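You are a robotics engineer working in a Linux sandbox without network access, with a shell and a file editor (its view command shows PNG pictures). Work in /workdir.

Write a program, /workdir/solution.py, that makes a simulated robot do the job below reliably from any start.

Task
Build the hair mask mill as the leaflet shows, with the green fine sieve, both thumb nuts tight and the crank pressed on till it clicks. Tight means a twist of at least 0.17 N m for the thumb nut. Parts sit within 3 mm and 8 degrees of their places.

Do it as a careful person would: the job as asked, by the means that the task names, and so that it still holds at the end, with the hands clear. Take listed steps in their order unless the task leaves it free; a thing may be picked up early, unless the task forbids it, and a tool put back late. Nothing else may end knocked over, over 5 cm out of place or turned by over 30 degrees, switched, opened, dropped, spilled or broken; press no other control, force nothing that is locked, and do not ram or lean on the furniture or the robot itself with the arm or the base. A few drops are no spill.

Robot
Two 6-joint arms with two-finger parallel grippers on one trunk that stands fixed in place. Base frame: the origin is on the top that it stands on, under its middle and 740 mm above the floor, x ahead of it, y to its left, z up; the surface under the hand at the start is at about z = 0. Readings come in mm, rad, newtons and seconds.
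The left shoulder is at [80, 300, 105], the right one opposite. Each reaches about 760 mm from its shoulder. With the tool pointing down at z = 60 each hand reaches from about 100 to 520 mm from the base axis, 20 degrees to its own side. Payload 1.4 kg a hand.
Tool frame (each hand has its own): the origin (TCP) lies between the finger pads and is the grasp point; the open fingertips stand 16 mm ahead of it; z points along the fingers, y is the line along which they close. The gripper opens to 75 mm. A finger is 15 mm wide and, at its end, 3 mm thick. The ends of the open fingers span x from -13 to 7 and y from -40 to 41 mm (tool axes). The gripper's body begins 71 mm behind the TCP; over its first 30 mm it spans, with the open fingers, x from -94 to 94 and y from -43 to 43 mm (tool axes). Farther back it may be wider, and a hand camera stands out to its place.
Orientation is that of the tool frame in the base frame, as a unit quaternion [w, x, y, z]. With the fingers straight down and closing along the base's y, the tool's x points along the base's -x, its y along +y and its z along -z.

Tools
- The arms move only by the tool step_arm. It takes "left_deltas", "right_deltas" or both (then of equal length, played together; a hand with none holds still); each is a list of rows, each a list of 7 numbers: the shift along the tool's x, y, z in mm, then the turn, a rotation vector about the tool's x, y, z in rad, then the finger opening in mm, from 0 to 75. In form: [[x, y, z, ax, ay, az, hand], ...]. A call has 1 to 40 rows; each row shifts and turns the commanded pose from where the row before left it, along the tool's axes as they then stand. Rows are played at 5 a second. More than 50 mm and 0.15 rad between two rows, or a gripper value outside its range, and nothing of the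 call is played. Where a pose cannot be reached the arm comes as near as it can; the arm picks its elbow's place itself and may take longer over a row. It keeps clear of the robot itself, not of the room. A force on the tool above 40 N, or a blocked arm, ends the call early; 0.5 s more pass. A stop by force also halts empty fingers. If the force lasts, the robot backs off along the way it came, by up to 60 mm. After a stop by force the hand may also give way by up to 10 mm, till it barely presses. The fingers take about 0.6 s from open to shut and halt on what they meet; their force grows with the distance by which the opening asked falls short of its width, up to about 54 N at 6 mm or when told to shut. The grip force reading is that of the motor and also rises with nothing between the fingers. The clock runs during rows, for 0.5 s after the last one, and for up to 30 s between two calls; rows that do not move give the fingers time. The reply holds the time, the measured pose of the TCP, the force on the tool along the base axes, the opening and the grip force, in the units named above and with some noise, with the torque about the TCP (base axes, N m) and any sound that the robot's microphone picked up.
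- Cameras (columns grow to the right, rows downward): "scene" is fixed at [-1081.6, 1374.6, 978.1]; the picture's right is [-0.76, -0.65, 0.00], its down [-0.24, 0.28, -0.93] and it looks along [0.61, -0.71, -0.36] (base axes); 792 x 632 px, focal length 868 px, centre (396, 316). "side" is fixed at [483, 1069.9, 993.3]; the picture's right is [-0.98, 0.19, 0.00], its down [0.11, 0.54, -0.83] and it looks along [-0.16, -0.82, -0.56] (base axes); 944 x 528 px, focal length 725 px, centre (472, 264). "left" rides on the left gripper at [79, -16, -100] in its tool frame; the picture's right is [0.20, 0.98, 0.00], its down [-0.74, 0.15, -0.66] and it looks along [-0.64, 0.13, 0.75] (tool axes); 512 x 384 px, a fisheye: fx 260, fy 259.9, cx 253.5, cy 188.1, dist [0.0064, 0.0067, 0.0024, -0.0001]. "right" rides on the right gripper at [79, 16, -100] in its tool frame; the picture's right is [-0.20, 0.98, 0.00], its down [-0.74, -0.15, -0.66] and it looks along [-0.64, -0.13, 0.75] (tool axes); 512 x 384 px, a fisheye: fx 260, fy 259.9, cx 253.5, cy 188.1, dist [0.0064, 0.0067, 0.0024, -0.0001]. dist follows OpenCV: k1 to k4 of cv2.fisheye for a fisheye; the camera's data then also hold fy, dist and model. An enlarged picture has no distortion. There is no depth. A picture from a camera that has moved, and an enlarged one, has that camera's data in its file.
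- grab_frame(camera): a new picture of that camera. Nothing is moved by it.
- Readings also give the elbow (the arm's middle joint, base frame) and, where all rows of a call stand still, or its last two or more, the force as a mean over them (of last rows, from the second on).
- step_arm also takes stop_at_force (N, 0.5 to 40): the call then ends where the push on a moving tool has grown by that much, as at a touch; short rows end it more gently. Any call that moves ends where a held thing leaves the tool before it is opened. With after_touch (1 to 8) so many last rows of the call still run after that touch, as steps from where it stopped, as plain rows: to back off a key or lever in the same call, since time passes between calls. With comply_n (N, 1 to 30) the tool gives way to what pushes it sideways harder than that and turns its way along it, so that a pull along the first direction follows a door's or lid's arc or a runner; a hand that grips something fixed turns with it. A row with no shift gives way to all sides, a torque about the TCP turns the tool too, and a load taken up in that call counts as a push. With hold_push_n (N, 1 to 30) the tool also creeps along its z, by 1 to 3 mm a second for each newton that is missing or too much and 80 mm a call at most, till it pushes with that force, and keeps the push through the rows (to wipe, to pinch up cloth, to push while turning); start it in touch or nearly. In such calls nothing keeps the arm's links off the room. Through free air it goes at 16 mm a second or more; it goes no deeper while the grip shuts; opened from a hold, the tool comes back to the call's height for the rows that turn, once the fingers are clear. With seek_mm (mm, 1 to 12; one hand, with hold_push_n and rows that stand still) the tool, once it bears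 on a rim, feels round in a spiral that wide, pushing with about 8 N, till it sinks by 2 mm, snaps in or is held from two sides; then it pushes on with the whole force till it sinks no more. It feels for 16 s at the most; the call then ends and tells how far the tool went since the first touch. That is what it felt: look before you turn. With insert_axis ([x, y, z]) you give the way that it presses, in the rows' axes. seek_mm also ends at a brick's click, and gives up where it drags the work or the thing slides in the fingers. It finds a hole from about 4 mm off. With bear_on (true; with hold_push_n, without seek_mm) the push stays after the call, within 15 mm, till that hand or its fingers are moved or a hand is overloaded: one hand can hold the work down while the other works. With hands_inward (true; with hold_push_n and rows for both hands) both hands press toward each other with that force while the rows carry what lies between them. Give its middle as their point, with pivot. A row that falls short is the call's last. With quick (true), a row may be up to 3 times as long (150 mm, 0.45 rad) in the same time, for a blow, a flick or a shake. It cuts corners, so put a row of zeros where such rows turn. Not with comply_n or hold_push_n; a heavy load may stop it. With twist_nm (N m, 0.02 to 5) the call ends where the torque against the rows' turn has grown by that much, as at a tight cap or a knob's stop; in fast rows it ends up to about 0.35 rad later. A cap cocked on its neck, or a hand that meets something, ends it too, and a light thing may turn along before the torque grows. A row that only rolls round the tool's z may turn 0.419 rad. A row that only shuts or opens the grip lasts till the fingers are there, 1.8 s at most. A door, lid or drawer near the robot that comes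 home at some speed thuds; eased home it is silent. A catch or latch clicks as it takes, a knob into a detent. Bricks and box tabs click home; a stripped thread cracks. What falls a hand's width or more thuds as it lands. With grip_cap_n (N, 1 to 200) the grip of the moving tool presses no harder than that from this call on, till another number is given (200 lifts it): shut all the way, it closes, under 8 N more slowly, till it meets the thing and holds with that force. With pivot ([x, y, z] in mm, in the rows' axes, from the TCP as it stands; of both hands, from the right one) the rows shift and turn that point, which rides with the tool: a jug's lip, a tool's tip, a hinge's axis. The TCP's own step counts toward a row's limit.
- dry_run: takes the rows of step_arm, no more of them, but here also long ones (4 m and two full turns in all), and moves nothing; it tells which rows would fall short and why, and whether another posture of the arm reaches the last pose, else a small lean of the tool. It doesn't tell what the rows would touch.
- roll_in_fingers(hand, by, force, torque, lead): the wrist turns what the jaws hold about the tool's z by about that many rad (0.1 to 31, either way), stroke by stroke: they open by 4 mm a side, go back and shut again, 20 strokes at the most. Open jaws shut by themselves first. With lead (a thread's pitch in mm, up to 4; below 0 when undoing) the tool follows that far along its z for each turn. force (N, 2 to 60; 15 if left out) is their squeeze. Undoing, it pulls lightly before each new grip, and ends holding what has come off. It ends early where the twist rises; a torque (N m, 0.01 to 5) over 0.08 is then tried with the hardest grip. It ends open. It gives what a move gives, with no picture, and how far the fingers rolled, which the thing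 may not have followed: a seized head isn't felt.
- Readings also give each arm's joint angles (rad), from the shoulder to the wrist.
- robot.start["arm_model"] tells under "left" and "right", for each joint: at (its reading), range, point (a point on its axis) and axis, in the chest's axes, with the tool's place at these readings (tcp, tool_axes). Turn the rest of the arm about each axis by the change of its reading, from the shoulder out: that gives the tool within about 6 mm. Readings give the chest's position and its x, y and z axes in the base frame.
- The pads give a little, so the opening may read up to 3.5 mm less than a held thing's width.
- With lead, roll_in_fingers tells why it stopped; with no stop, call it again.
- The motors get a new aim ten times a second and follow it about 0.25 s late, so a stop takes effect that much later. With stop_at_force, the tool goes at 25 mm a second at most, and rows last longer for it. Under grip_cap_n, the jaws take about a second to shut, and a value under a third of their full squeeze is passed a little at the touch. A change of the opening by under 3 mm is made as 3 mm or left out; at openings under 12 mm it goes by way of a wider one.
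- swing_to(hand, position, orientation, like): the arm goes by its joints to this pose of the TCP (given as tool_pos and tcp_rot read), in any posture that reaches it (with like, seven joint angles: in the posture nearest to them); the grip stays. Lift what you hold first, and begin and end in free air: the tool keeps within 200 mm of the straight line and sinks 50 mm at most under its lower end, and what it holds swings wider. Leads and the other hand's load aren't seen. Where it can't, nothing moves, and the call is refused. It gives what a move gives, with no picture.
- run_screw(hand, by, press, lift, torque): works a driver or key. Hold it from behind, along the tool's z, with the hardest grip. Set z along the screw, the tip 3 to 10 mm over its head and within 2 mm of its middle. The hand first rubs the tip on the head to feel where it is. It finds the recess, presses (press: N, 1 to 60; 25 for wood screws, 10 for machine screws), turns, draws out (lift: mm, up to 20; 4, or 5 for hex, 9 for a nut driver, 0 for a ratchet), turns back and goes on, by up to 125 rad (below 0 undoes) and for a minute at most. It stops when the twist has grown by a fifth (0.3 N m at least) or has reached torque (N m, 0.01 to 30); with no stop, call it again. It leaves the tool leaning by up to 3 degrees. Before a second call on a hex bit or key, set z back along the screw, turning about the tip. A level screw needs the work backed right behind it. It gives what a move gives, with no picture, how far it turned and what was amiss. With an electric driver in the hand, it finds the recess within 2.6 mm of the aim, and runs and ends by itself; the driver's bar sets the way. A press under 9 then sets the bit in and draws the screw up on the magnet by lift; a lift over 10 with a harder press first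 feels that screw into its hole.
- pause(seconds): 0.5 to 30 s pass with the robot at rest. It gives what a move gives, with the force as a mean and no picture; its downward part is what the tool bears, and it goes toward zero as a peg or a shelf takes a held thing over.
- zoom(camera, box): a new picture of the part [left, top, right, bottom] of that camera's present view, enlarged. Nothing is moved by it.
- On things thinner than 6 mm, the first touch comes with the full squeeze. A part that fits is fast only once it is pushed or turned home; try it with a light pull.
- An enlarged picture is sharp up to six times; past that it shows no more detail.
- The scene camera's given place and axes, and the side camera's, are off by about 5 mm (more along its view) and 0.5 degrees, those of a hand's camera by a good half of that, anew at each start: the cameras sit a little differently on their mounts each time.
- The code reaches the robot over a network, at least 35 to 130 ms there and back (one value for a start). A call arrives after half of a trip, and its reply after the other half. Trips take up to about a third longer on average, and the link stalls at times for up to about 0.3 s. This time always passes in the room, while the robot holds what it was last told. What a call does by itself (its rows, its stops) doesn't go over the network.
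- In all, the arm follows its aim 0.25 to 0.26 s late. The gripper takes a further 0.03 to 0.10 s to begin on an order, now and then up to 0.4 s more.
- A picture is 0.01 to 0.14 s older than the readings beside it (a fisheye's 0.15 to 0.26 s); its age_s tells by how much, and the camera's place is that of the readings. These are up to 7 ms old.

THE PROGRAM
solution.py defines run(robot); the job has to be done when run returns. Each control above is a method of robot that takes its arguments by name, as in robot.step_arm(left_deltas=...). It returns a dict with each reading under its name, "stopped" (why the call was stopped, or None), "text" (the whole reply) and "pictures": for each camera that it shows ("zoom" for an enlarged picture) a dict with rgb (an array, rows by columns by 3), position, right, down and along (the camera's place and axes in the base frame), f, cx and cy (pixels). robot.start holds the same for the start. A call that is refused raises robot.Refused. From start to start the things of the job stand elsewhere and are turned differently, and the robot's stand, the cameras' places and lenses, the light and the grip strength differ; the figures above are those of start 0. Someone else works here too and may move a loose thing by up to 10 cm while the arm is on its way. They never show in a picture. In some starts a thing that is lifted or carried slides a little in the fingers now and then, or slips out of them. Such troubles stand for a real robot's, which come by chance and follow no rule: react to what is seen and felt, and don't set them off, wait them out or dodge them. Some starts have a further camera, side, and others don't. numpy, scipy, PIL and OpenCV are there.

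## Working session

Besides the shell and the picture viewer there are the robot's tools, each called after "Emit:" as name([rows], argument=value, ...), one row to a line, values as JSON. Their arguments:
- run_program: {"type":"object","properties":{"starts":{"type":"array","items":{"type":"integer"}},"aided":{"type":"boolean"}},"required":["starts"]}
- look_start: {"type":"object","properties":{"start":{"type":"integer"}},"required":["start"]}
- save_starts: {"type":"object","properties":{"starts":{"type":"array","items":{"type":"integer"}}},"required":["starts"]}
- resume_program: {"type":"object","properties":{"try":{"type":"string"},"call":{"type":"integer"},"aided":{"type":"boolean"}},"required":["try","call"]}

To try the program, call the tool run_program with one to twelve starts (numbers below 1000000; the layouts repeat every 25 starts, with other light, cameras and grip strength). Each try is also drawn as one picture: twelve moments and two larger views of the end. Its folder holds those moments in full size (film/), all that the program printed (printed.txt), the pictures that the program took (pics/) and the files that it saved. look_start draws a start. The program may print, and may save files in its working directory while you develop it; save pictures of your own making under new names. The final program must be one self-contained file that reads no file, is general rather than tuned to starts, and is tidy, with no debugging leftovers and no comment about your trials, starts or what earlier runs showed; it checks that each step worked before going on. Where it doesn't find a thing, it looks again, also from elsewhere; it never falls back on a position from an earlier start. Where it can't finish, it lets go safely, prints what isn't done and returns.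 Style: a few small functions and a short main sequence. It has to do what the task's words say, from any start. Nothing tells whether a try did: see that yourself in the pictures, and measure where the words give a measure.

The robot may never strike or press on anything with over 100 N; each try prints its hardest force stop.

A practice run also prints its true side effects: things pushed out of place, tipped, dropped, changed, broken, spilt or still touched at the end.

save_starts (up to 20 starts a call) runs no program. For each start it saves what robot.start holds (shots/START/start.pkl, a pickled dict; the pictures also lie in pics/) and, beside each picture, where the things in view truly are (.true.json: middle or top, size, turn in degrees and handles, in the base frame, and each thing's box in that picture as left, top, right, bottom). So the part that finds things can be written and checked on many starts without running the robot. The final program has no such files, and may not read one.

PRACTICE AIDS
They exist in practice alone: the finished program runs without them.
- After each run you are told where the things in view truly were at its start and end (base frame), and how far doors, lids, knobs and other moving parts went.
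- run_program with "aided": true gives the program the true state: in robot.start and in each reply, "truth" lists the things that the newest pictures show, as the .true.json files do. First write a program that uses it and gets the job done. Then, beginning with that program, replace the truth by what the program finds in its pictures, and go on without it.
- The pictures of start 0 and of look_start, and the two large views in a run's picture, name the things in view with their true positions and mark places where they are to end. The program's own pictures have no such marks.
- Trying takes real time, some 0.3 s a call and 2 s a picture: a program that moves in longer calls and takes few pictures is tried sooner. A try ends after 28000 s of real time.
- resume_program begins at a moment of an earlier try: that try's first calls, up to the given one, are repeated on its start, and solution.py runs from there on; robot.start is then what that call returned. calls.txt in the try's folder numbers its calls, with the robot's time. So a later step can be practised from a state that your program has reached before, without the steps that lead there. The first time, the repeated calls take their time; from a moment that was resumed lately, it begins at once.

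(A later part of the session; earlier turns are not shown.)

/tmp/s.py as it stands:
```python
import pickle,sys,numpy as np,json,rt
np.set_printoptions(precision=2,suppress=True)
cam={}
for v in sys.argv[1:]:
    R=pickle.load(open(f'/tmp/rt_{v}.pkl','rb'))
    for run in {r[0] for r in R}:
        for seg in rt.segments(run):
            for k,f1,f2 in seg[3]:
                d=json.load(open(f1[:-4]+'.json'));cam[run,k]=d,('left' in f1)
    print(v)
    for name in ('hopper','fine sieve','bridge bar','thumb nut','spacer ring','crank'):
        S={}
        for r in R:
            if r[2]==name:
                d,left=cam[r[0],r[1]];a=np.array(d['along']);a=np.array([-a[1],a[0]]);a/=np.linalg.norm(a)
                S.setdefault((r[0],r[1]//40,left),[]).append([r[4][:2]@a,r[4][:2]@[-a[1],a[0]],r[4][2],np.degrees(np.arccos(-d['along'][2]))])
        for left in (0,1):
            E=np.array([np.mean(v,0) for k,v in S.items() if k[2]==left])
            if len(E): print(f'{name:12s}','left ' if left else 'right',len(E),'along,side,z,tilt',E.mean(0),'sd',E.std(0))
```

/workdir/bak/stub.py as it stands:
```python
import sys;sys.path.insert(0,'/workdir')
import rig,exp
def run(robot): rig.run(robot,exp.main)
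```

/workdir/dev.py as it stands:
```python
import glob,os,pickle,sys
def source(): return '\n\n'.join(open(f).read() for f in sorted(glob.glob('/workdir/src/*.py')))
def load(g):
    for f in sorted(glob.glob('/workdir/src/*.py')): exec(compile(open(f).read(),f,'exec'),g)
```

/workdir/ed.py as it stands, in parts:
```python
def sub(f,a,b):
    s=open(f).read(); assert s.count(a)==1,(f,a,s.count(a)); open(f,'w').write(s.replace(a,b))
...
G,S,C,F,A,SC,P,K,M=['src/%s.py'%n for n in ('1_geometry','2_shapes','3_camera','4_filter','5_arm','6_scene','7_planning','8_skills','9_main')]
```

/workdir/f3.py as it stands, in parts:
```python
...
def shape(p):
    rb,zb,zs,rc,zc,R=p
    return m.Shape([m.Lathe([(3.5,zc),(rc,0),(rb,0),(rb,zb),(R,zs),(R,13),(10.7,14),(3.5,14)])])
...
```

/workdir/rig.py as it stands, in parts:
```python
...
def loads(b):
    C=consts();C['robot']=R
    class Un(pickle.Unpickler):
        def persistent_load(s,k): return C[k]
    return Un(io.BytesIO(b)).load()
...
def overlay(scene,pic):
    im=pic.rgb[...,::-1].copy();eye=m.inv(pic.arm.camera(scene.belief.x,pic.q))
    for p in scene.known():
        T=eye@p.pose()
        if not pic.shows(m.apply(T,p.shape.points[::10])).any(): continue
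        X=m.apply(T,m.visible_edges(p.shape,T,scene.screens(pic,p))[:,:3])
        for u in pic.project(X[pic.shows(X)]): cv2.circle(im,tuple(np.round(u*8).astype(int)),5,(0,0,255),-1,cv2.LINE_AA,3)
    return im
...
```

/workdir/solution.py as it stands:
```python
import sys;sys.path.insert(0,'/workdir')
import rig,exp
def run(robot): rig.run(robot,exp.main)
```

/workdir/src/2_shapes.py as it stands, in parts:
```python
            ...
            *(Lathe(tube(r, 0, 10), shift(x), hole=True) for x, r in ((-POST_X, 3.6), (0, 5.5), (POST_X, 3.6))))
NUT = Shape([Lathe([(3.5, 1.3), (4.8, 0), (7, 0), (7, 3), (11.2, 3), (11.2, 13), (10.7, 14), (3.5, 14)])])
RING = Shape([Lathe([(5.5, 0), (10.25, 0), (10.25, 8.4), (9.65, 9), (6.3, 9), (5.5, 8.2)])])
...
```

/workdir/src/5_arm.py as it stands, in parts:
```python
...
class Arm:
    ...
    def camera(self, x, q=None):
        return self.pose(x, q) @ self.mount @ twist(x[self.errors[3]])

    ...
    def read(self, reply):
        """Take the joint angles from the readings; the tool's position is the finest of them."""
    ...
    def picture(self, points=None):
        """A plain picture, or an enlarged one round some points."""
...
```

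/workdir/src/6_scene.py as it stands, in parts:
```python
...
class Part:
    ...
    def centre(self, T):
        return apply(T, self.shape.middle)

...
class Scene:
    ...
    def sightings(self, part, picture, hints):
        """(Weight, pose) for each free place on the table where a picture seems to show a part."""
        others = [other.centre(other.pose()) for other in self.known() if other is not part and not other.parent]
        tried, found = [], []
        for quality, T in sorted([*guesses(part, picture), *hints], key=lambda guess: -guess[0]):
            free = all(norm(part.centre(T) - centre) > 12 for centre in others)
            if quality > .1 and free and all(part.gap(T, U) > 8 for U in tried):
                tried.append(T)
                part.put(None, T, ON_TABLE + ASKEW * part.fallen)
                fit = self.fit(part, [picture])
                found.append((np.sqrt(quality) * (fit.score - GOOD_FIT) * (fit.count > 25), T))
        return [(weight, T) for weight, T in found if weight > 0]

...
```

```bash
cd /workdir && cat rig.py exp.py f2.py cfg.json ed.py build.py; ls runs | tail -30
```

```text
"""dev rig: loads src into module mill, logs, checkpoints"""
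import sys,types,pickle,json,time,os,traceback,io,glob
sys.path.insert(0,'/workdir')
import numpy as np,cv2,dev
np.set_printoptions(precision=2,suppress=True,linewidth=220)
mill=types.ModuleType('mill');sys.modules['mill']=mill;dev.load(mill.__dict__)
m=mill
NAMES={'stand':'mill stand','cup':'catch cup','hopper':'mill hopper','paddle':'mill paddle'}
SEEN={}
class Tap:
    def __init__(s,robot,n=0):
        s._r=robot;s.start=robot.start;s.Refused=robot.Refused;s.n=n;s.truth=robot.start.get('truth');s.last=robot.start;s.t=0;s.pics=0
    def __getattr__(s,k):
        f=getattr(s._r,k)
        def g(**kw):
            if k=='step_arm' and LAST.get('drop'):
                key=[a for a in kw if a.endswith('_deltas')][0];n=min(LAST.pop('drop'),len(kw[key])-1);w=s.last[key[:-7]+'_gripper_width']
                rows=[list(x) for x in kw[key][:n+1]]
                for x in rows[n-1:]: x[6]=min(75,w+12)
                f(**{key:rows});r=dict(f(**{key:[[0]*7]*4}));r['stopped']='DROPPED';s.n+=2;say('DROP at row',n)
            else: r=f(**kw);s.n+=1
            if r.get('truth'): s.truth=r['truth'];SEEN.update({t['name']:(t['centre'],t['yaw']) for t in s.truth})
            if 't' in r: s.t=r['t'];s.last=r
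            s.pics+=k in('zoom','grab_frame')
            odd=[l[:200] for l in r['text'].split('\n') if not l.startswith(('left_','right_','chest','t:','truth','left joints','right joints'))]
            odd=[l for l in odd if not l.startswith(('every row','stops so far','head pan'))]
            if odd and (k not in('zoom','grab_frame') or CFG.get('all')): say('!!',k,odd,[key for key in r if not key.startswith(('left','right','chest')) and key not in('t','text','stopped','pictures','truth')])
            return r
        return g
R=None;LOG=None;DEPTH=[0]
def say(*a,loud=False):
    line=f'{R.n if R else 0:4d} '+' '*DEPTH[0]+' '.join(str(x) for x in a)
    if LOG: LOG.write(line+'\n');LOG.flush()
    if loud or not LOG: print(line)
def consts():
    C={}
    for i,k in enumerate(m.KIT):
        C[f'k{i}']=k;C[f's{i}']=k.shape
        for j,g in enumerate([*k.grips,*k.spares,*k.tumbles]): C[f'g{i}_{j}']=g
    return C
def dumps(obj):
    ids={id(v):k for k,v in consts().items()};ids[id(R)]='robot';f=io.BytesIO()
    class Pk(pickle.Pickler):
        def persistent_id(s,o): return ids.get(id(o))
    Pk(f).dump(obj);return f.getvalue()
def loads(b):
    C=consts();C['robot']=R
    class Un(pickle.Unpickler):
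        def persistent_load(s,k): return C[k]
    return Un(io.BytesIO(b)).load()
def upgrade(sc):
    vars(sc).setdefault('mill_score',1.)
    for p in sc.parts: vars(p).setdefault('members',[p]);vars(p).setdefault('noise',m.MODEL_ERROR);[vars(p).setdefault(k,v) for k,v in dict(near=m.WORKPLACE,fallen=False,searches=0).items()]
def checkpoint(tag,*obj):
    if R is None or not hasattr(R,'_r'): return
    os.makedirs('ck',exist_ok=True);open(f'ck/{R.n:04d}_{tag}.pkl','wb').write(dumps(obj))
def wrap(owner,name,before=None,after=None):
    f=getattr(owner,name,None)
    if f is None: return
    def g(*a,**k):
        if before: before(*a,**k)
        DEPTH[0]+=1;t=time.process_time();n=R.n if R else 0
        try: r=f(*a,**k)
        except m.Trouble as e:
            DEPTH[0]-=1
            if not hasattr(e,'told'): e.told=1;say('TROUBLE in',name,e)
            raise
        DEPTH[0]-=1
        if after: after(r,time.process_time()-t,(R.n if R else 0)-n,*a,**k)
        return r
    setattr(owner,name,g)
def p6(T):
    v=m.untwist(T);return np.r_[v[:3],np.degrees(v[3:])].round(1)
def truth(part):
    ts=[t for t in (R.truth or []) if t['name']==NAMES.get(part.kind.name,part.kind.name)]
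    if not ts or part.place is None: return None
    return min(ts,key=lambda t:m.norm(part.pose()[:3,3]-t['centre']))
def tr(part):
    t=truth(part);return '' if t is None else f"true {t['centre']} y{t['yaw']} t{t.get('tilt')}"
def overlay(scene,pic):
    im=pic.rgb[...,::-1].copy();eye=m.inv(pic.arm.camera(scene.belief.x,pic.q))
    for p in scene.known():
        T=eye@p.pose()
        if not pic.shows(m.apply(T,p.shape.points[::10])).any(): continue
        X=m.apply(T,m.visible_edges(p.shape,T,scene.screens(pic,p))[:,:3])
        for u in pic.project(X[pic.shows(X)]): cv2.circle(im,tuple(np.round(u*8).astype(int)),5,(0,0,255),-1,cv2.LINE_AA,3)
    return im
LAST={}
def instrument():
    def fit_after(r,t,n,sc,part,pics,*a,**k): LAST['fit']=r.score;LAST.setdefault('fits',[]).append(round(float(r.score),2));LAST['cnt']=r.count
    wrap(m.Scene,'fit',None,fit_after)
    def ob_before(sc,part,pics,*a,**k):
        LAST['fits']=[];LAST['before']=part.seen_in(pics[0])[0](sc.belief.x)
        if CFG.get('keep') and len(pics)>1 and LAST.get('kept') is not pics:
            LAST['kept']=pics;import copy;s2=copy.copy(sc);s2.room=s2.free=None;checkpoint('look',s2,part,pics)
    def ob_after(r,t,n,sc,part,pics,*a,**k):
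        if not sc.free.any(): return
        T=part.seen_in(pics[0])[0](sc.belief.x);d=m.apply(T-LAST['before'],part.shape.middle)
        say('obs',part.kind.name if part in sc.parts else 'MILL',r,LAST['fits'],LAST['cnt'],'move',d.round(1),p6(m.inv(LAST['before'])@T)[3:],f'{t:.1f}s')
        LAST['pics']=pics,sc
    wrap(m.Scene,'observe',ob_before,ob_after)
    wrap(m.Scene,'find',None,lambda r,t,n,sc,part,pics:say('find',part.kind.name,r,part.pose()[:3,3].round(0) if r else '',tr(part),f'{t:.1f}s'))
    wrap(m.Arm,'settle',lambda arm,*a:LAST.update(miss=arm.miss(*a[:3])),lambda r,t,n,arm,*a:say('settle',f"{LAST['miss']:.2f} -> {arm.miss(*a[:3]):.2f} in {n}"))
    def nudged(r,t,n,arm,step):
        if LOG: open('nudges.txt','a').write(json.dumps([arm.name,*(np.degrees(v).round(3).tolist() for v in (step,arm.q-LAST['q'],LAST['kick'],arm.lag,LAST['aim']-LAST['q']))])+'\n')
    wrap(m.Arm,'nudge',lambda arm,step:LAST.update(q=arm.q,kick=arm.kick.copy(),aim=arm.aim),nudged)
    def sent(r,t,n,arm,aims,*a,**k):
        if LOG: open('sends.txt','a').write(json.dumps([R.n,arm.name,arm.aim.tolist(),arm.q.tolist(),R.last[arm.name+'_wrist_force'],R.last[arm.name+'_torque'],arm.width,arm.lag.tolist(),np.array(aims[-4:]).tolist()])+'\n')
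    wrap(m.Arm,'send',None,sent)
    wrap(m.Arm,'anchor',lambda arm,*a:LAST.update(aq=arm.q if hasattr(arm,'q') else 0),lambda r,t,n,arm,*a:say('anchor',arm.name,np.degrees(arm.q-LAST['aq']).round(1),'' if n else 'REFUSED'))
    wrap(m.Arm,'grip',None,lambda r,t,n,arm,o,**k:say('grip',o,'->',arm.width,R.last[arm.name+'_grip_force']))
    wrap(m.Arm,'follow',None,lambda r,t,n,arm,c,*a,**k:say('follow',arm.name,np.array(c[-1]),'err',np.degrees(arm.q-c[-1]).round(1),'F',R.last[arm.name+'_wrist_force'],'T',R.last[arm.name+'_torque'],*(['RES'] if k.get('learn',1)==False and 'ease' in k else [])))
    def hs(h): return f"{h.arm.name} z{(h.pose@h.grip.tool)[:3,2]} y{(h.pose@h.grip.tool)[:3,1]} at {h.pose[:3,3].round(0)} c{h.cost:.1f}"
    wrap(m,'plan',None,lambda r,t,n,sc,part,*a:say('plan',part.kind.name,*((hs(r[0]),'->',hs(r[1])) if r else ['NONE']),f'{t:.1f}s'))
    wrap(m,'longest_stroke',None,lambda r,t,n,*a:say('stroke',r[0].arm.name,np.degrees(np.arccos(-r[0].grip.tool[2,2])).round(),np.degrees(np.ptp(r[1])).round(),f'{t:.1f}s'))
    wrap(m,'stroke',None,lambda r,t,n,arm,path,firm:say('STROKE',firm,r))
    wrap(m.Space,'route',None,lambda r,t,n,*a:say('route',len(r),f'{t:.1f}s'))
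    def snap(*a,**k):
        if 'pics' in LAST and LOG:
            pics,sc=LAST.pop('pics');os.makedirs('ov',exist_ok=True)
            cv2.imwrite(f'ov/{LAST.get("n",0):04d}.jpg',np.hstack([np.pad(i,((0,512-i.shape[0]),(0,0),(0,0))) for i in (overlay(sc,p) for p in pics)]))
        LAST['n']=R.n+2
    if CFG.get('overlay',1):
        wrap(m,'look',snap);wrap(m.Arm,'send',lambda *a,**k:snap() if 'pics' in LAST else None);LAST['snap']=snap
    for name in ('pick','fit_on','thread','set_down','lower_home','fasten','press_home','recover','search'):
        wrap(m,name,lambda sc,part,*a,name=name:(checkpoint(name,sc,part,*a),say(name.upper(),part.kind.name,tr(part))))
    wrap(m,'height',None,lambda r,t,n,sc,part,seat:say('rel',part.kind.name,p6(m.inv(part.twin(sc.stand.pose()@seat,part.pose()))@part.pose()),tr(part)))
    wrap(m,'mount',lambda sc,part:(checkpoint('mount%d'%sc.parts.index(part),sc,part),say('MOUNT',part.kind.name,f't={R.t:.0f} cpu={time.process_time():.0f}',SEEN.get('mill paddle'),SEEN.get('mill stand'))))
    wrap(m,'seated',None,lambda r,t,n,sc,arm,part,seat:(say('SEATED',r),m.height(sc,part,seat)))
    if CFG.get('drop'):
        import random;done=set();rnd=random.Random(int(R.start['left_tool_pos'][0]*10+R.start['right_tool_pos'][2]*1000)+CFG.get('seed',0))
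        def arm_drop(sc,part,*a):
            i=sc.parts.index(part)
            if i not in done and (CFG['drop']==1 or i in CFG['drop']): done.add(i);LAST['drop']=rnd.randint(*CFG.get('rows',[2,8]))
        wrap(m,'fit_on',arm_drop)
    m.print=lambda *a:say('>>',*a,loud=True)
    if CFG.get('skip'):
        def skip(sc,nut,seat):
            r=m.longest_stroke(sc,nut)
        m.fasten=skip
CFG={}
def run(robot,main=None):
    global R,LOG
    CFG.update(json.load(open('/workdir/cfg.json')))
    R=Tap(robot);LOG=open('log.txt','w');instrument();t0=time.time()
    try:
        if robot.start.get('t',1)>.5:
            say('resumed',list(robot.start),robot.start.get('t'))
            src=min(CFG['from'],key=lambda d:abs(call_time(*d)-robot.start.get('t',0)))
            R.n=src[1];f=sorted(glob.glob(f'/workdir/runs/{src[0]}/ck/{src[1]:04d}_{src[2]}*.pkl'))[-1]
            obj=loads(open(f,'rb').read());upgrade(obj[0]);main(*obj)
        elif CFG.get('exp'): main(R)
        else: m.run(R)
    except (Exception,SystemExit) as e:
        say('END',traceback.format_exc() if not isinstance(e,m.Trouble) else e,loud=True)
    finally:
        if 'snap' in LAST: LAST['snap']()
        say(f'calls {R.n} pics {R.pics} t {R.t:.0f} wall {time.time()-t0:.0f} cpu {time.process_time():.0f}',loud=True)
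def call_time(run,n,*a):
    return float([l.split()[1] for l in open(f'/workdir/runs/{run}/calls.txt') if l.split()[0]==str(n)][0])
import rig
from rig import m,say
import numpy as np
DEG=np.pi/180
def main(scene,pics):
    for p in scene.parts[1:]:
        p.fallen=True;p.place=None;scene.find(p,pics)
    for i in rig.CFG['parts']:
        part=scene.parts[i]
        try:
            for _ in range(7):
                if part.place is None: m.search(scene,part)
                part.near=part.pose()[:3,3]
                holds=m.choose(scene,part)
                if holds is None: part.place=None;continue
                if holds[1].seat is not None:
                    if not m.move(scene,part,holds[0],holds[0]) and part.place is not None and m.upright(part.pose()) and part.gap(part.pose(),holds[0].pose)<15: break
                else: m.move(scene,part,*holds)
        except m.Trouble as e: say('gave up',e,loud=True)
        for a in scene.arms: m.park(scene,a)
        rig.R.grab_frame(camera='scene')
        say('RESULT',part.kind.name,rig.tr(part),loud=True)
import rig,glob,sys,numpy as np,cv2
from rig import m
class Fake: n=0;truth=None
rig.R=Fake()
fit=m.Scene.fit
def f(s,part,pics,*a):
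    r=fit(s,part,pics,*a);print('     fit',round(np.degrees(np.arccos(part.pose()[2,2].clip(-1,1)))),'%.2f'%r.score,r.count);return r
m.Scene.fit=f
for f in sorted(glob.glob('runs/043*/ck/*look*')):
    scene,part,pics=rig.loads(open(f,'rb').read())
    if part.parent is not None: continue
    print(f[-14:],part.kind.name)
    if scene.find(part,pics):print('   ',rig.p6(part.pose()),part.score)
{"skip":1,"keep":1,"parts":[1,6,7],"from":[["041_start232",340,"fallen"]]}
def sub(f,a,b):
    s=open(f).read(); assert s.count(a)==1,(f,a,s.count(a)); open(f,'w').write(s.replace(a,b))
def between(f,a,b,new):
    s=open(f).read(); i=s.index(a); j=s.index(b,i) if b else len(s); open(f,'w').write(s[:i]+new+s[j:])
G,S,C,F,A,SC,P,K,M=['src/%s.py'%n for n in ('1_geometry','2_shapes','3_camera','4_filter','5_arm','6_scene','7_planning','8_skills','9_main')]
import dev,sys,shutil
if sys.argv[1]=='final': open('/workdir/solution.py','w').write(dev.source())
else: shutil.copy('/workdir/bak/stub.py','/workdir/solution.py')
032_start215
033_start201
034_start202
034_start213
035_start201
035_start202
035_start213
035_start215
036_start202
037_start204
037_start206
038_start207
038_start208
038_start210
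038_start211
038_start214
038_start217
039_start210
040_start218
040_start220
040_start223
040_start232
040_start236
040_start237
041_start218
041_start220
041_start223
041_start232
042_start232
043_start232
```

```bash
cd /workdir && cat sm.py ov.py f1.py; ls runs/043_start232 runs/043_start232/* | head -60
```

```text
import sys,glob,re
for d in sorted(sum((glob.glob('runs/'+a+'*') for a in sys.argv[1:]),[])):
    L=open(d+'/log.txt').read().split('\n');M=[(int(l.split()[0]),l) for l in L if ' MOUNT ' in l];last=int([l for l in L if l.strip()][-1].split()[0])
    print('==',d,' '.join(f"{l.split('MOUNT ')[1].split(' t=')[0].split()[-1]}:{b-a}" for (a,l),b in zip(M,[n for n,_ in M[1:]]+[last])),'| plans',sum(' plan ' in l for l in L),'setdowns',sum('SET_DOWN' in l for l in L))
    for l in L:
        if ('>>' in l and 'is built' not in l) or ('!!' in l and 'dry_run' not in l and 'snap' not in l and 'torque grew' not in l) or 'END' in l or 'SEATED False' in l: print('   ',l[:230])
import sys,cv2,glob,numpy as np
def grid(ims,n):
    ims=ims+[ims[0]*0]*(-len(ims)%n);return np.vstack([np.hstack(ims[k:k+n]) for k in range(0,len(ims),n)])
run=glob.glob('runs/'+sys.argv[1]+'*')[0];fs=sorted(glob.glob(run+'/ov/*.jpg'));ims=[]
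z=sys.argv[2]=='z'
for n in sys.argv[3:]:
    f=min(fs,key=lambda f:abs(int(f[-8:-4])-int(n)));im=cv2.imread(f);im=im[:,-512:].copy() if z else im
    cv2.putText(im,f[-8:-4],(5,20),0,.6,(255,0,0),2);ims.append(im)
cv2.imwrite('pics/a.png',grid(ims,3 if z else 1 if len(ims)<3 else 2))
"""find fallen parts offline in the last pictures of the drop runs"""
import rig,glob,sys,time,re,ast,numpy as np,cv2
from rig import m
class Fake: n=0;truth=None
rig.R=Fake()
for d in sorted(glob.glob('runs/041*'))[int(sys.argv[1])::2]:
    scene,pics=rig.loads(open(glob.glob(d+'/ck/*fallen*')[0],'rb').read());rig.upgrade(scene)
    print(d)
    T={}
    for l in open(d+'/log.txt'):
        if ' FELL ' in l: T[l.split('FELL ')[1].split(' [')[0]]=l[l.index('[(['):].strip()
    for p in scene.parts[1:]:
        p.fallen=True;p.place=None;t=time.process_time()
        ok=scene.find(p,pics)
        if ok:
            P=p.pose();c=m.apply(P,(p.shape.low+p.shape.high)/2)
            print('  ',p.kind.name,c.round(),'tilt %.0f'%np.degrees(np.arccos(P[2,2].clip(-1,1))),'score %.2f'%p.score,T.get(p.kind.name),'%.0fs'%(time.process_time()-t))
        else: print('  ',p.kind.name,'NOT FOUND',T.get(p.kind.name))
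    rig.LOG=None
    open('/tmp/fallen_%s.pkl'%d[-3:],'wb').write(rig.dumps((scene,pics)))
runs/043_start232/calls.txt
runs/043_start232/film.png
runs/043_start232/log.txt
runs/043_start232/nudges.txt
runs/043_start232/printed.txt
runs/043_start232/sends.txt
runs/043_start232/solution.py

runs/043_start232:
calls.txt
ck
film
film.png
log.txt
nudges.txt
ov
pics
printed.txt
sends.txt
solution.py

runs/043_start232/ck:
0342_pick.pkl
0350_look.pkl
0356_look.pkl
0356_set_down.pkl
0361_look.pkl
0369_pick.pkl
0377_look.pkl
0383_look.pkl
0383_set_down.pkl
0387_look.pkl
0397_pick.pkl
0404_look.pkl
0411_look.pkl
0411_set_down.pkl
0415_look.pkl
0425_pick.pkl
0433_look.pkl
0439_look.pkl
0439_set_down.pkl
0443_look.pkl

runs/043_start232/film:
00_459s.png
01_496s.png
02_496s.png
03_523s.png
04_552s.png
05_552s.png
06_559s.png
07_559s.png
08_585s.png
09_611s.png
10_611s.png
11_611s.png

runs/043_start232/ov:
0000.jpg
0347.jpg
```

```bash
cd /workdir && cat > /tmp/e.py <<'E'
from ed import *
sub(S,"[(3.5, 1.3), (4.8, 0), (7, 0), (7, 3), (11.2, 3), (11.2, 13), (10.7, 14), (3.5, 14)]","[(3.5, 1), (4.9, 0), (7.5, 0), (7.5, 3), (11.2, 3.6), (11.2, 13), (10.7, 14), (3.5, 14)]")
E
./r /tmp/e.py; ./r f2.py; grep -n "find\|TROUBLE\|>>\|plan\|obs" runs/043_start232/log.txt | cut -c1-200 | head -70
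```

```text
/0350_look.pkl cup
     fit 86 0.78 116
     fit 86 0.44 116
     fit 0 0.14 192
     fit 86 0.09 115
     fit 180 0.20 141
     fit 86 0.40 118
     fit 0 0.07 192
     fit 86 0.04 114
     fit 180 0.10 139
     fit 86 0.27 116
     fit 86 0.78 116
     fit 86 0.78 116
     fit 86 0.64 116
    [196.4 -42.7  24.9  38.9  79.5 -41.7] 0.6429746530084187
/0377_look.pkl cup
     fit 0 0.17 233
     fit 180 0.36 151
     fit 86 0.21 217
     fit 86 0.36 153
     fit 86 0.19 217
     fit 86 0.20 152
     fit 86 0.26 217
     fit 86 0.35 153
     fit 86 0.19 153
     fit 0 0.08 233
     fit 180 0.22 152
     fit 86 0.26 150
     fit 86 0.11 217
     fit 86 0.12 217
/0404_look.pkl thumb nut
     fit 0 0.74 77
     fit 90 0.32 104
     fit 180 0.50 110
     fit 90 0.55 85
     fit 90 0.31 82
     fit 0 0.61 73
     fit 180 0.30 110
     fit 90 0.36 78
     fit 90 0.29 110
     fit 90 0.21 103
     fit 0 0.70 74
     fit 0 0.74 77
     fit 0 0.56 74
    [ 413.1  154.5    0.    -0.     0.  -148.9] 0.5568683928626035
/0433_look.pkl thumb nut
     fit 0 0.28 96
     fit 180 0.38 94
     fit 0 0.66 76
     fit 90 0.31 123
     fit 90 0.50 80
     fit 180 0.34 67
     fit 0 0.46 55
     fit 90 0.42 109
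     fit 180 0.67 110
     fit 90 0.45 52
     fit 90 0.26 60
     fit 90 0.32 73
     fit 90 0.21 93
     fit 0 0.47 75
     fit 90 0.29 109
     fit 180 0.62 110
     fit 180 0.65 110
     fit 180 0.67 110
     fit 180 0.51 109
    [380.6 114.5  14.   -3.5 180.   -0. ] 0.5126493985009504
2: 340  obs cup True [0.79, 0.8] 218 move [-0.2  0.1  0.3] [-1.4  0.   0. ] 0.3s
3: 340  obs cup True [0.63] 155 move [-0.4 -2.1 -0.4] [0.  0.1 0. ] 0.1s
4: 340  obs cup True [0.72] 155 move [ 0.8  0.3 -0.1] [-0.  -0.1  0.1] 0.1s
5: 340  obs cup True [0.75] 221 move [-0.6 -0.   0.3] [ 0.   0.1 -0.1] 0.1s
6: 340  obs cup True [0.65] 218 move [-1.2  0.4  1.1] [-0.2  0.1 -0.2] 0.1s
7: 340  obs cup True [0.71] 155 move [ 0.9 -0.8 -0.8] [ 0.1  0.1 -0.1] 0.1s
8: 340  obs cup True [0.78] 219 move [-2.5 -0.4  0.4] [-0.1 -0.3  0.1] 0.1s
9: 340  obs cup True [0.58] 156 move [ 1.8  0.  -0.4] [-0.   0.  -0.3] 0.1s
10: 340  obs cup True [0.62] 131 move [2.  0.1 2. ] [ 0.2  0.2 -0.1] 0.1s
11: 340  obs cup False [0.0] 1 move [ 2.2 -0.6 -0.5] [-0.1 -0.2  0.2] 0.0s
12: 340  obs cup False [0.0] 1 move [ 1.  -0.4  0. ] [ 0.  -0.1  0.1] 0.0s
13: 340  obs cup False [0.0] 1 move [-0.2 -0.  -0.1] [ 0. -0.  0.] 0.0s
14: 340  obs cup False [0.0] 1 move [-0.1  0.1  0.1] [-0. -0.  0.] 0.0s
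15: 340  obs cup False [0.0] 1 move [-0. -0.  0.] [-0. -0.  0.] 0.0s
16: 340 find cup True [197. -42.  25.] true [218.0, -63.0, 27.0] y-143.0 t86 3.3s
17: 340  obs hopper True [0.55, 0.57] 476 move [1.  0.7 0.6] [ 0.1 -0.1  1.9] 0.6s
18: 340  obs hopper True [0.46] 484 move [ 0.6 -2.2 -0.8] [ 0.1 -0.  -0.2] 0.1s
19: 340  obs hopper True [0.45] 484 move [-3.6  0.9  0.4] [-0.   0.2  0.2] 0.1s
20: 340  obs hopper True [0.63] 362 move [-0.5  1.1 -0.1] [ 0.1  0.  -0.1] 0.1s
21: 340  obs hopper True [0.54] 95 move [ 0.7 -1.6  0.6] [-0.1 -0.1  0. ] 0.1s
22: 340  obs hopper False [0.0] 1 move [ 0.   0.4 -0.3] [ 0.  0. -0.] 0.0s
23: 340  obs hopper True [0.64] 412 move [-0.2  0.3  0.1] [ 0. -0. -0.] 0.1s
24: 340  obs hopper True [0.57] 107 move [0.1 0.5 1.9] [ 0.2  0.  -0.2] 0.1s
25: 340  obs hopper True [0.51] 231 move [-0.3  1.8 -0.1] [-0.1 -0.1  0.2] 0.1s
26: 340  obs hopper False [0.0] 1 move [ 1.2 -1.2 -0.7] [ 0.1 -0.1 -0.1] 0.0s
27: 340  obs hopper False [0.0] 1 move [0.2 0.  0. ] [ 0. -0. -0.] 0.0s
28: 340  obs hopper False [0.0] 1 move [ 0. -0.  0.] [ 0. -0. -0.] 0.0s
29: 340  obs hopper False [0.0] 1 move [ 0.  0. -0.] [ 0. -0. -0.] 0.0s
30: 340  obs hopper False [0.0] 1 move [-0.  0.  0.] [ 0. -0. -0.] 0.0s
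31: 340 find hopper True [ 399. -250.   -0.] true [401.0, -248.0, 23.0] y-28.0 t0 2.6s
32: 340  obs fine sieve True [0.8, 0.8] 269 move [ 0.3  0.  -0.2] [0.  0.  0.2] 0.2s
33: 340  obs fine sieve True [0.78] 269 move [-0.6 -2.  -0.7] [-0.2 -0.   0.2] 0.1s
34: 340  obs fine sieve True [0.63] 272 move [ 0.8 -0.   0.2] [0.1 0.1 0.5] 0.1s
35: 340  obs fine sieve False [0.0] 1 move [ 0.1  0.1 -0. ] [ 0.  0. -0.] 0.0s
36: 340  obs fine sieve True [0.7] 158 move [ 0.3 -0.2 -0. ] [-0.  -0.1 -0.2] 0.1s
37: 340  obs fine sieve False [0.0] 1 move [ 0. -0. -0.] [-0. -0. -0.] 0.0s
38: 340  obs fine sieve True [0.59] 272 move [ 1.6 -0.7 -1. ] [-0.1 -0.  -0.4] 0.1s
39: 340  obs fine sieve True [0.62] 272 move [-3.5  0.1  0.2] [0.3 0.  0.6] 0.1s
40: 340  obs fine sieve True [0.56] 235 move [1.3 1.1 0.6] [-0.1 -0.1 -0. ] 0.1s
41: 340  obs fine sieve False [0.0] 1 move [ 0.4  0.1 -0.5] [ 0.1 -0.   0. ] 0.0s
42: 340  obs fine sieve False [0.0] 1 move [ 0.1 -0.2  0.1] [-0.  0.  0.] 0.0s
43: 340  obs fine sieve False [0.0] 1 move [ 0. -0. -0.] [0. 0. 0.] 0.0s
44: 340  obs fine sieve False [0.0] 1 move [-0. -0. -0.] [ 0. -0.  0.] 0.0s
45: 340  obs fine sieve False [0.0] 1 move [-0.  0. -0.] [ 0. -0. -0.] 0.0s
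46: 340 find fine sieve True [ 233. -302.    0.] true [235.0, -299.0, 13.0] y-96.0 t0 6.3s
47: 340  obs paddle True [0.56, 0.57] 222 move [-0.8  0.2 -0.2] [0.  0.  4.1] 0.3s
48: 340  obs paddle True [0.56] 223 move [-1.   1.1  0.5] [ 0.1  0.  -0. ] 0.1s
49: 340  obs paddle True [0.5] 224 move [ 3.6 -1.3  0.8] [ 0.2 -0.2 -0.2] 0.1s
50: 340  obs paddle True [0.48] 229 move [-4.3  0.9  0.4] [-0.2  0.1  0.2] 0.1s
51: 340  obs paddle False [0.0] 1 move [ 0.6 -0.   0.1] [-0.1 -0.   0. ] 0.0s
52: 340  obs paddle True [0.41] 132 move [ 0.3 -2.   1. ] [ 0.  -0.2 -0. ] 0.0s
53: 340  obs paddle False [0.0] 1 move [-0.   0.6 -0.8] [-0.   0.1 -0.1] 0.0s
54: 340  obs paddle False [0.0] 1 move [-0.   0.1  0. ] [ 0.  0. -0.] 0.0s
55: 340  obs paddle False [0.0] 1 move [-0.  0. -0.] [0. 0. 0.] 0.0s
56: 340  obs paddle False [0.0] 1 move [ 0.3 -0.8 -1.3] [-0.   0.1 -0.1] 0.0s
57: 340  obs paddle False [0.0] 1 move [ 0.2  0.  -0.1] [-0.  0. -0.] 0.0s
58: 340  obs paddle False [0.0] 1 move [ 0. -0. -0.] [ 0.  0. -0.] 0.0s
59: 340  obs paddle False [0.0] 1 move [ 0.  0. -0.] [ 0.  0. -0.] 0.0s
60: 340  obs paddle False [0.0] 1 move [-0.  0. -0.] [ 0.  0. -0.] 0.0s
61: 340 find paddle True [ 351. -428.   -0.] true [349.0, -427.0, 36.0] y-66.0 t0 4.0s
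62: 340  obs bridge bar True [0.8, 0.81] 307 move [0.2 0.5 0.1] [-0.  -0.  -2.2] 0.4s
63: 340  obs bridge bar True [0.62] 279 move [0.1 1.6 0.8] [-0.   0.  -0.2] 0.1s
64: 340  obs bridge bar True [0.68] 282 move [-1.3 -2.7 -0.6] [0.1 0.  0.3] 0.1s
65: 340  obs bridge bar True [0.59] 244 move [2.2 1.2 0.1] [-0.2 -0.1 -0.2] 0.1s
66: 340  obs bridge bar True [0.7] 270 move [-2.5 -0.8  2.9] [0.3 0.2 0.2] 0.1s
67: 340  obs bridge bar True [0.68] 288 move [1.  0.1 0.3] [ 0.1 -0.   0.1] 0.1s
68: 340  obs bridge bar True [0.55] 284 move [-0.7 -1.7 -0.3] [-0.   0.1 -0.2] 0.1s
69: 340  obs bridge bar True [0.67] 281 move [ 1.5 -0.3  1.9] [ 0.2 -0.1 -0.2] 0.1s
70: 340  obs bridge bar True [0.81] 211 move [ 2.3 -0.7 -0.9] [-0.2  0.  -0.1] 0.0s
71: 340  obs bridge bar False [0.0] 1 move [-0.3  0.2 -0.1] [ 0. -0.  0.] 0.0s
```

```bash
cd /workdir && sed -n '140,400p' runs/043_start232/log.txt | grep -v "follow\|route\|anchor" | cut -c1-220; cat > /tmp/v.py <<'E'
import rig,glob,sys,numpy as np,cv2
from rig import m
class Fake: n=0;truth=None
rig.R=Fake()
rows=[]
for n in ('0377','0404'):
    scene,part,pics=rig.loads(open(glob.glob(f'runs/043*/ck/{n}*look*')[0],'rb').read())
    rows.append(np.hstack([np.pad(i,((0,512-i.shape[0]),(0,0),(0,0))) for i in (rig.overlay(scene,p) for p in pics)]))
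cv2.imwrite('pics/a.png',np.vstack(rows))
E
./r /tmp/v.py
```

```text
 347   obs cup True [0.79, 0.8] 118 move [-0.3  0.  -0.7] [-1.9  0.   0.2] 0.3s
 347   obs cup True [0.63] 118 move [ 0.1  0.1 -0.7] [ 0.  -0.   0.1] 0.0s
 347  find cup True [195. -42.  25.] true [218.0, -63.0, 27.0] y-143.0 t86 0.7s
 350  obs cup True [0.72] 232 move [ 1.2  0.9 -0.1] [ 0.1 -0.   0.1] 0.1s
 351  settle 1.06 -> 1.06 in 0
 353  grip 0 -> 56.1 16.0
 356  obs cup True [0.7] 216 move [-0.4 -0.4 -0.6] [-0.6 -0.8 -0. ] 0.1s
 356 SET_DOWN cup true [218.0, -63.0, 42.0] y-142.0 t86
 361  obs cup True [0.65, 0.67] 216 move [-0.   0.1  0.1] [-0.1 -0.3 -0. ] 0.3s
 364  grip 73.5 -> 73.1 0.0
 365 plan cup left z[ 0.04 -0.17 -0.98] y[0.97 0.26 0.  ] at [175. -34.   0.] c0.1 -> left z[ 0.04 -0.17 -0.98] y[ 0.97  0.26 -0.  ] at [327.  -2.  15.] c0.1 1.2s
 369 PICK cup true [176.0, -45.0, 29.0] y-33.0 t0
 374   obs cup True [0.35, 0.58] 236 move [ 0.2  0.1 -2. ] [-0.3  0.1  7.4] 0.4s
 374   obs cup True [0.51] 234 move [-0.1 -0.   0.1] [0.  0.1 0.8] 0.1s
 374  find cup True [171. -45.   1.] true [176.0, -45.0, 29.0] y-33.0 t0 1.0s
 377  obs cup True [0.54] 466 move [ 0.1  0.  -0.4] [0.2 0.1 6.2] 0.1s
 378  settle 1.15 -> 1.15 in 0
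 380  grip 0 -> 56.8 16.7
 383  obs cup True [0.54] 448 move [-0.1  0.2  0.2] [ 0.2 -0.2  0.1] 0.1s
 383 SET_DOWN cup true [176.0, -44.0, 45.0] y-33.0 t1
 387  obs cup True [0.54] 448 move [0. 0. 0.] [-0.  -0.   0.1] 0.1s
 390  grip 75 -> 74.8 0.1
 395 RESULT cup true [177.0, -32.0, 29.0] y-33.0 t0
 395 plan thumb nut left z[ 0.08 -0.15 -0.98] y[0.88 0.47 0.  ] at [415. 155.  -0.] c0.1 -> left z[ 0.12 -0.12 -0.98] y[0.71 0.71 0.  ] at [327.  57. 130.] c0.2 0.4s
 397 PICK thumb nut true [418.0, 155.0, 7.0] y52.0 t0
 401   obs thumb nut True [0.72, 0.74] 75 move [ 0.3  0.1 -0.3] [ 0.   0.  -3.5] 0.1s
 401   obs thumb nut True [0.53] 75 move [ 0.1  0.2 -0.9] [0.1 0.1 0.4] 0.0s
 401  find thumb nut True [413. 154.   0.] true [418.0, 155.0, 7.0] y52.0 t0 0.6s
 404  obs thumb nut True [0.66] 148 move [ 0.6  0.3 -0.1] [ 0.   0.  -0.5] 0.0s
 406  settle 1.52 -> 1.13 in 1
 408  grip 0 -> 21.6 33.4
 411  obs thumb nut True [0.7] 122 move [ 0.2  0.1 -0.6] [0.4 0.1 0. ] 0.1s
 411 SET_DOWN thumb nut true [413.0, 157.0, 19.0] y52.0 t1
 415  obs thumb nut True [0.67] 122 move [ 0. -0. -0.] [-0.1  0.1 -0. ] 0.0s
 419  grip 40.4 -> 40.7 0.0
 423 RESULT thumb nut true [416.0, 156.0, 7.0] y51.0 t0
 423 plan thumb nut left z[ 0.17 -0.05 -0.98] y[0.29 0.96 0.  ] at [382. 114.  -0.] c0.1 -> left z[ 0.12 -0.12 -0.98] y[0.71 0.71 0.  ] at [327.  57. 130.] c0.2 0.7s
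 425 PICK thumb nut true [387.0, 114.0, 7.0] y127.0 t180
 430   obs thumb nut True [0.6, 0.72] 73 move [-0.2 -1.9 -0.4] [ 0.1  0.2 -0.5] 0.1s
 430   obs thumb nut True [0.35] 76 move [-0.   0.2 -0.4] [-0.  -0.1 -1.9] 0.0s
 430  find thumb nut True [380. 113.  -0.] true [387.0, 114.0, 7.0] y127.0 t180 0.7s
 433  obs thumb nut True [0.45] 148 move [0.7 0.1 0.4] [0.  0.  0.2] 0.0s
 434  settle 1.31 -> 1.31 in 0
 436  grip 0 -> 21.9 32.6
 439  obs thumb nut False [0.26, 0.34] 130 move [0. 0. 0.] [0. 0. 0.] 0.2s
 439  obs thumb nut False [0.26, 0.34] 126 move [0. 0. 0.] [0. 0. 0.] 0.1s
 439 SET_DOWN thumb nut true [384.0, 115.0, 22.0] y127.0 t179
 443  obs thumb nut False [0.28, 0.34] 130 move [0. 0. 0.] [0. 0. 0.] 0.2s
 443  obs thumb nut False [0.28, 0.33] 126 move [0. 0. 0.] [0. 0. 0.] 0.2s
 446  grip 40.4 -> 40.9 0.0
 451 RESULT thumb nut true [388.0, 113.0, 7.0] y127.0 t180
 451 calls 451 pics 35 t 611 wall 251 cpu 54
```

View /workdir/pics/a.png

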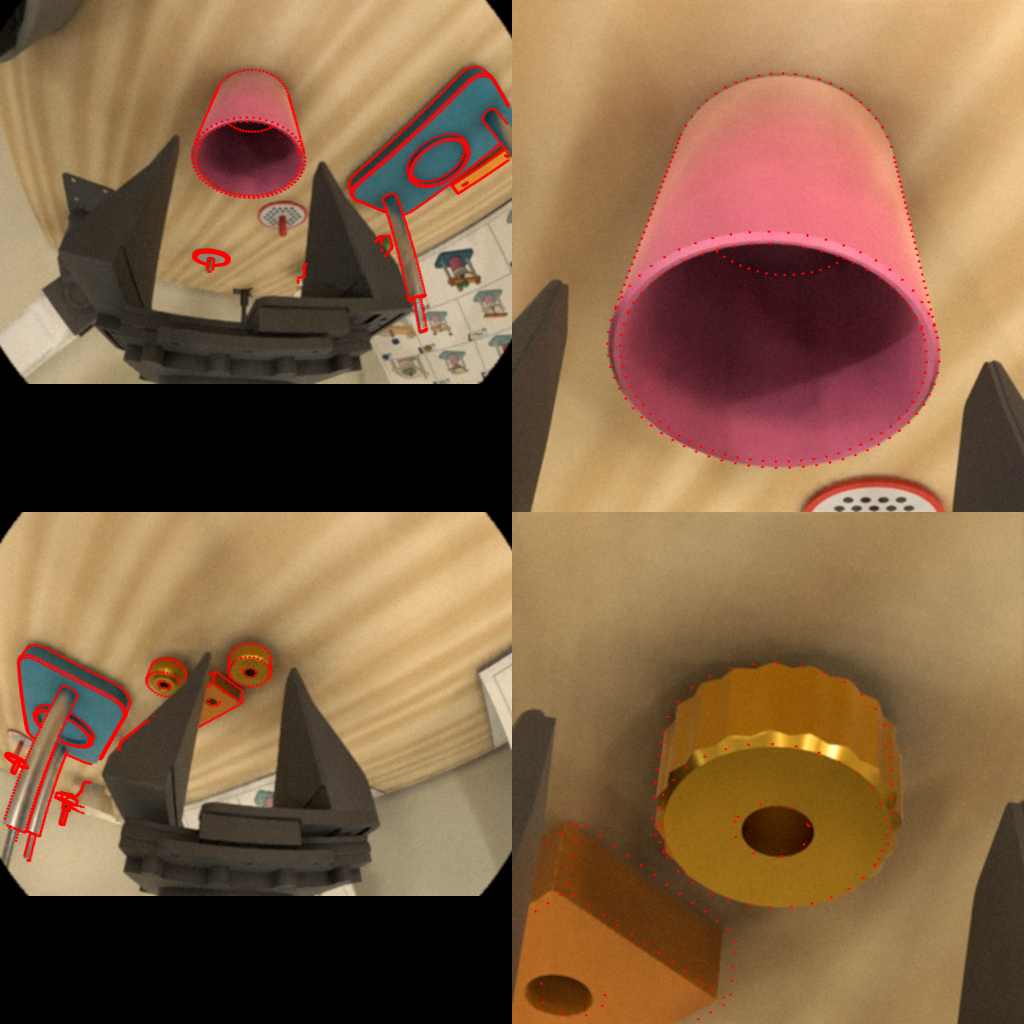

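```bash
cd /workdir && cp -r src bak/c13 && cat > /tmp/e.py <<'E'
from ed import *
sub(SC,'''                part.put(None, T, ON_TABLE + ASKEW * part.fallen)
                fit = self.fit(part, [picture])
                found.append((np.sqrt(quality) * (fit.score - GOOD_FIT) * (fit.count > 25), T))
''','''                detail = picture.focal[0] / norm(part.centre(T) - eye)
                for sigmas in (ON_TABLE, ON_TABLE + ASKEW)[:1 + part.fallen]:
                    part.put(None, T, sigmas)
                    fit = self.fit(part, [picture])
                    found.append((np.sqrt(quality * detail) * (fit.score - GOOD_FIT) * (fit.count > 25), T))
''')
sub(SC,'''        tried, found = [], []
''','''        eye, tried, found = picture.arm.camera(self.belief.x, picture.q)[:3, 3], [], []
''')
E
./r /tmp/e.py; ./r f2.py | grep -v "fit "; (./r f1.py 0 > /tmp/o0 & ./r f1.py 1 > /tmp/o1; wait; cat /tmp/o0 /tmp/o1 | cut -c1-200)
```

```text
/0350_look.pkl cup
    [196.4 -42.7  24.9  38.9  79.5 -41.7] 0.7659845931381906
/0377_look.pkl cup
    [170.5 -44.3   0.    0.   -0.  -74.9] 0.5538298115237998
/0404_look.pkl thumb nut
    [ 413.1  154.5    0.    -0.     0.  -132.2] 0.7092078995079033
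/0433_look.pkl thumb nut
    [379.7 114.7  14.1 -13.8 179.5  -0. ] 0.6665174303440982
runs/041_start218
   cup [ 490. -192.   27.] tilt 86 score 0.63 [([483.0, -195.0, 27.0], 128.0, 86)] 4s
   hopper [ 474. -345.   23.] tilt 0 score 0.53 [([467.0, -347.0, 23.0], -70.0, 0)] 3s
   fine sieve [445.   3.  13.] tilt 0 score 0.50 [([442.0, 0.0, 13.0], -50.0, 0)] 9s
   paddle [ 155. -369.   36.] tilt 0 score 0.52 [([151.0, -362.0, 36.0], -175.0, 0)] 6s
   bridge bar [206.   4.   5.] tilt 0 score 0.85 [([201.0, 3.0, 5.0], 144.0, 0)] 2s
   thumb nut [384.  68.   7.] tilt 0 score 0.79 [([380.0, 66.0, 7.0], -74.0, 0), ([425.0, -152.0, 7.0], 85.0, 0)] 14s
   thumb nut [ 431. -150.    7.] tilt 0 score 0.71 [([380.0, 66.0, 7.0], -74.0, 0), ([425.0, -152.0, 7.0], 85.0, 0)] 13s
   spacer ring [ 339. -394.   10.] tilt 90 score 0.68 [([331.0, -394.0, 10.0], -108.0, 90)] 5s
   crank [187. -95.  19.] tilt 0 score 0.70 [([182.0, -96.0, 19.0], -146.0, 0)] 13s
runs/041_start223
   cup [390. -97.  29.] tilt 0 score 0.68 [([389.0, -100.0, 29.0], -46.0, 0)] 6s
   hopper [ 386. -298.   23.] tilt 0 score 0.55 [([385.0, -299.0, 23.0], 179.0, 0)] 3s
   fine sieve [224. -37.  13.] tilt 0 score 0.79 [([225.0, -38.0, 13.0], -179.0, 0)] 9s
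   paddle [ 306. -156.   36.] tilt 0 score 0.48 [([301.0, -161.0, 36.0], -93.0, 0)] 5s
   bridge bar [428.  43.   5.] tilt 0 score 0.77 [([429.0, 40.0, 5.0], -73.0, 0)] 2s
   thumb nut [271.  66.   7.] tilt 0 score 0.81 [([273.0, 64.0, 7.0], 138.0, 0), ([172.0, 169.0, 7.0], -3.0, 0)] 10s
   thumb nut [168. 171.   7.] tilt 0 score 0.78 [([273.0, 64.0, 7.0], 138.0, 0), ([172.0, 169.0, 7.0], -3.0, 0)] 8s
   spacer ring [ 148. -117.    5.] tilt 0 score 0.57 [([150.0, -117.0, 5.0], -84.0, 0)] 5s
   crank [467. 205.  10.] tilt 90 score 0.62 None 8s
runs/041_start220
   cup [ 454. -195.   27.] tilt 86 score 0.66 [([448.0, -199.0, 27.0], -75.0, 86)] 4s
   hopper [ 389. -487.   23.] tilt 0 score 0.40 [([379.0, -488.0, 23.0], 142.0, 0)] 3s
   fine sieve [251. -45.  13.] tilt 0 score 0.61 [([254.0, -52.0, 13.0], 109.0, 0)] 9s
   paddle [ 140. -454.   36.] tilt 0 score 0.58 [([136.0, -456.0, 36.0], 11.0, 0)] 5s
   bridge bar [463.  18.   5.] tilt 0 score 0.45 [([461.0, 13.0, 5.0], -52.0, 180)] 2s
   thumb nut [ 256. -129.    4.] tilt 8 score 0.67 [([255.0, -37.0, 15.0], 142.0, 90), ([251.0, -130.0, 7.0], 87.0, 0)] 15s
   thumb nut [259. -33.   7.] tilt 0 score 0.53 [([255.0, -37.0, 15.0], 142.0, 90), ([251.0, -130.0, 7.0], 87.0, 0)] 13s
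   spacer ring [ 198. -332.    4.] tilt 0 score 0.46 [([191.0, -331.0, 5.0], 93.0, 0)] 6s
   crank [375. 136.  10.] tilt 90 score 0.53 [([373.0, 131.0, 10.0], 50.0, 90)] 8s
runs/041_start232
   cup [215. -65.  26.] tilt 87 score 0.61 [([218.0, -63.0, 27.0], -143.0, 86)] 5s
   hopper [ 399. -250.   23.] tilt 0 score 0.51 [([401.0, -248.0, 23.0], -28.0, 0)] 3s
   fine sieve [ 233. -302.   13.] tilt 0 score 0.56 [([235.0, -299.0, 13.0], -96.0, 0)] 8s
   paddle [ 347. -430.   36.] tilt 0 score 0.40 [([349.0, -427.0, 36.0], -66.0, 0)] 5s
   bridge bar [407.  56.   5.] tilt 0 score 0.81 [([410.0, 56.0, 5.0], -98.0, 0)] 2s
   thumb nut [415. 155.   7.] tilt 0 score 0.66 [([387.0, 114.0, 7.0], 127.0, 180), ([418.0, 155.0, 7.0], 52.0, 0)] 10s
   thumb nut [382. 114.   7.] tilt 0 score 0.59 [([387.0, 114.0, 7.0], 127.0, 180), ([418.0, 155.0, 7.0], 52.0, 0)] 10s
   spacer ring [ 394. -260.    4.] tilt 0 score 0.34 [([396.0, -259.0, 5.0], 118.0, 0)] 5s
   crank [ 415. -163.   10.] tilt 90 score 0.68 None 7s
```

```bash
cd /workdir && echo '{"skip":1,"keep":1,"parts":[7],"from":[["041_start232",340,"fallen"]]}' > cfg.json; ./r build.py stub
```

```text
(no output)
```

Emit:
resume_program(try="041_start232", call=340, aided=true)

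```text
start 232: the program ran to its end; ended at 689 s after 106 calls; force stops 0; side effects: none; picture: runs/044_start232/film.png
truly, at the start (base frame, mm): catch cup middle [157.0, 3.0, 29.0], turned -150.0 degrees; mill hopper middle [461.0, -352.0, 23.0], turned -83.0 degrees; fine sieve middle [227.0, -303.0, 13.0], turned -98.0 degrees; mill paddle middle [349.0, -429.0, 36.0], turned -53.0 degrees; bridge bar middle [453.0, 62.0, 5.0], turned -132.0 degrees; spacer ring middle [281.0, -371.0, 5.0], turned -90.0 degrees; thumb nut middle [355.0, 133.0, 7.0], turned -7.0 degrees; thumb nut middle [427.0, 216.0, 7.0], turned 64.0 degrees; crank middle [449.0, -78.0, 10.0], turned -91.0 degrees; thumb screw middle [396.0, 298.0, 16.0], turned -90.0 degrees; yellow comb row middle [411.0, 361.0, 21.0], turned -90.0 degrees; red comb row middle [411.0, 397.0, 21.0], turned -90.0 degrees; blue comb row middle [411.0, 433.0, 21.0], turned -90.0 degrees; brush back middle [291.0, 412.0, 16.0], turned -90.0 degrees; green comb row middle [411.0, 469.0, 21.0], turned -90.0 degrees; coarse sieve middle [266.0, -152.0, 13.0], turned -90.0 degrees
truly, at the end (base frame, mm): catch cup middle [218.0, -63.0, 27.0], turned -143.0 degrees; mill hopper middle [401.0, -248.0, 23.0], turned -28.0 degrees; fine sieve middle [235.0, -299.0, 13.0], turned -96.0 degrees; mill paddle middle [349.0, -427.0, 36.0], turned -66.0 degrees; bridge bar middle [410.0, 56.0, 5.0], turned -98.0 degrees; spacer ring middle [396.0, -259.0, 5.0], turned 118.0 degrees; thumb nut middle [387.0, 114.0, 7.0], turned 127.0 degrees; thumb nut middle [418.0, 155.0, 7.0], turned 52.0 degrees; crank middle [417.0, -161.0, 10.0], turned -60.0 degrees; brush back middle [291.0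, 412.0, 16.0], turned -90.0 degrees; thumb screw middle [396.0, 298.0, 16.0], turned -90.0 degrees; coarse sieve middle [266.0, -152.0, 13.0], turned -90.0 degrees; yellow comb row middle [411.0, 361.0, 21.0], turned -90.0 degrees; red comb row middle [411.0, 397.0, 21.0], turned -90.0 degrees; blue comb row middle [411.0, 433.0, 21.0], turned -90.0 degrees; green comb row middle [411.0, 469.0, 21.0], turned -90.0 degrees
 347 >> Trying again: the thumb nut is not where it was.
 367 >> Trying again: the thumb nut is not where it was.
 402 >> Trying again: the thumb nut is not where it was.
 446 RESULT thumb nut 
 446 calls 446 pics 20 t 688 wall 369 cpu 83
```

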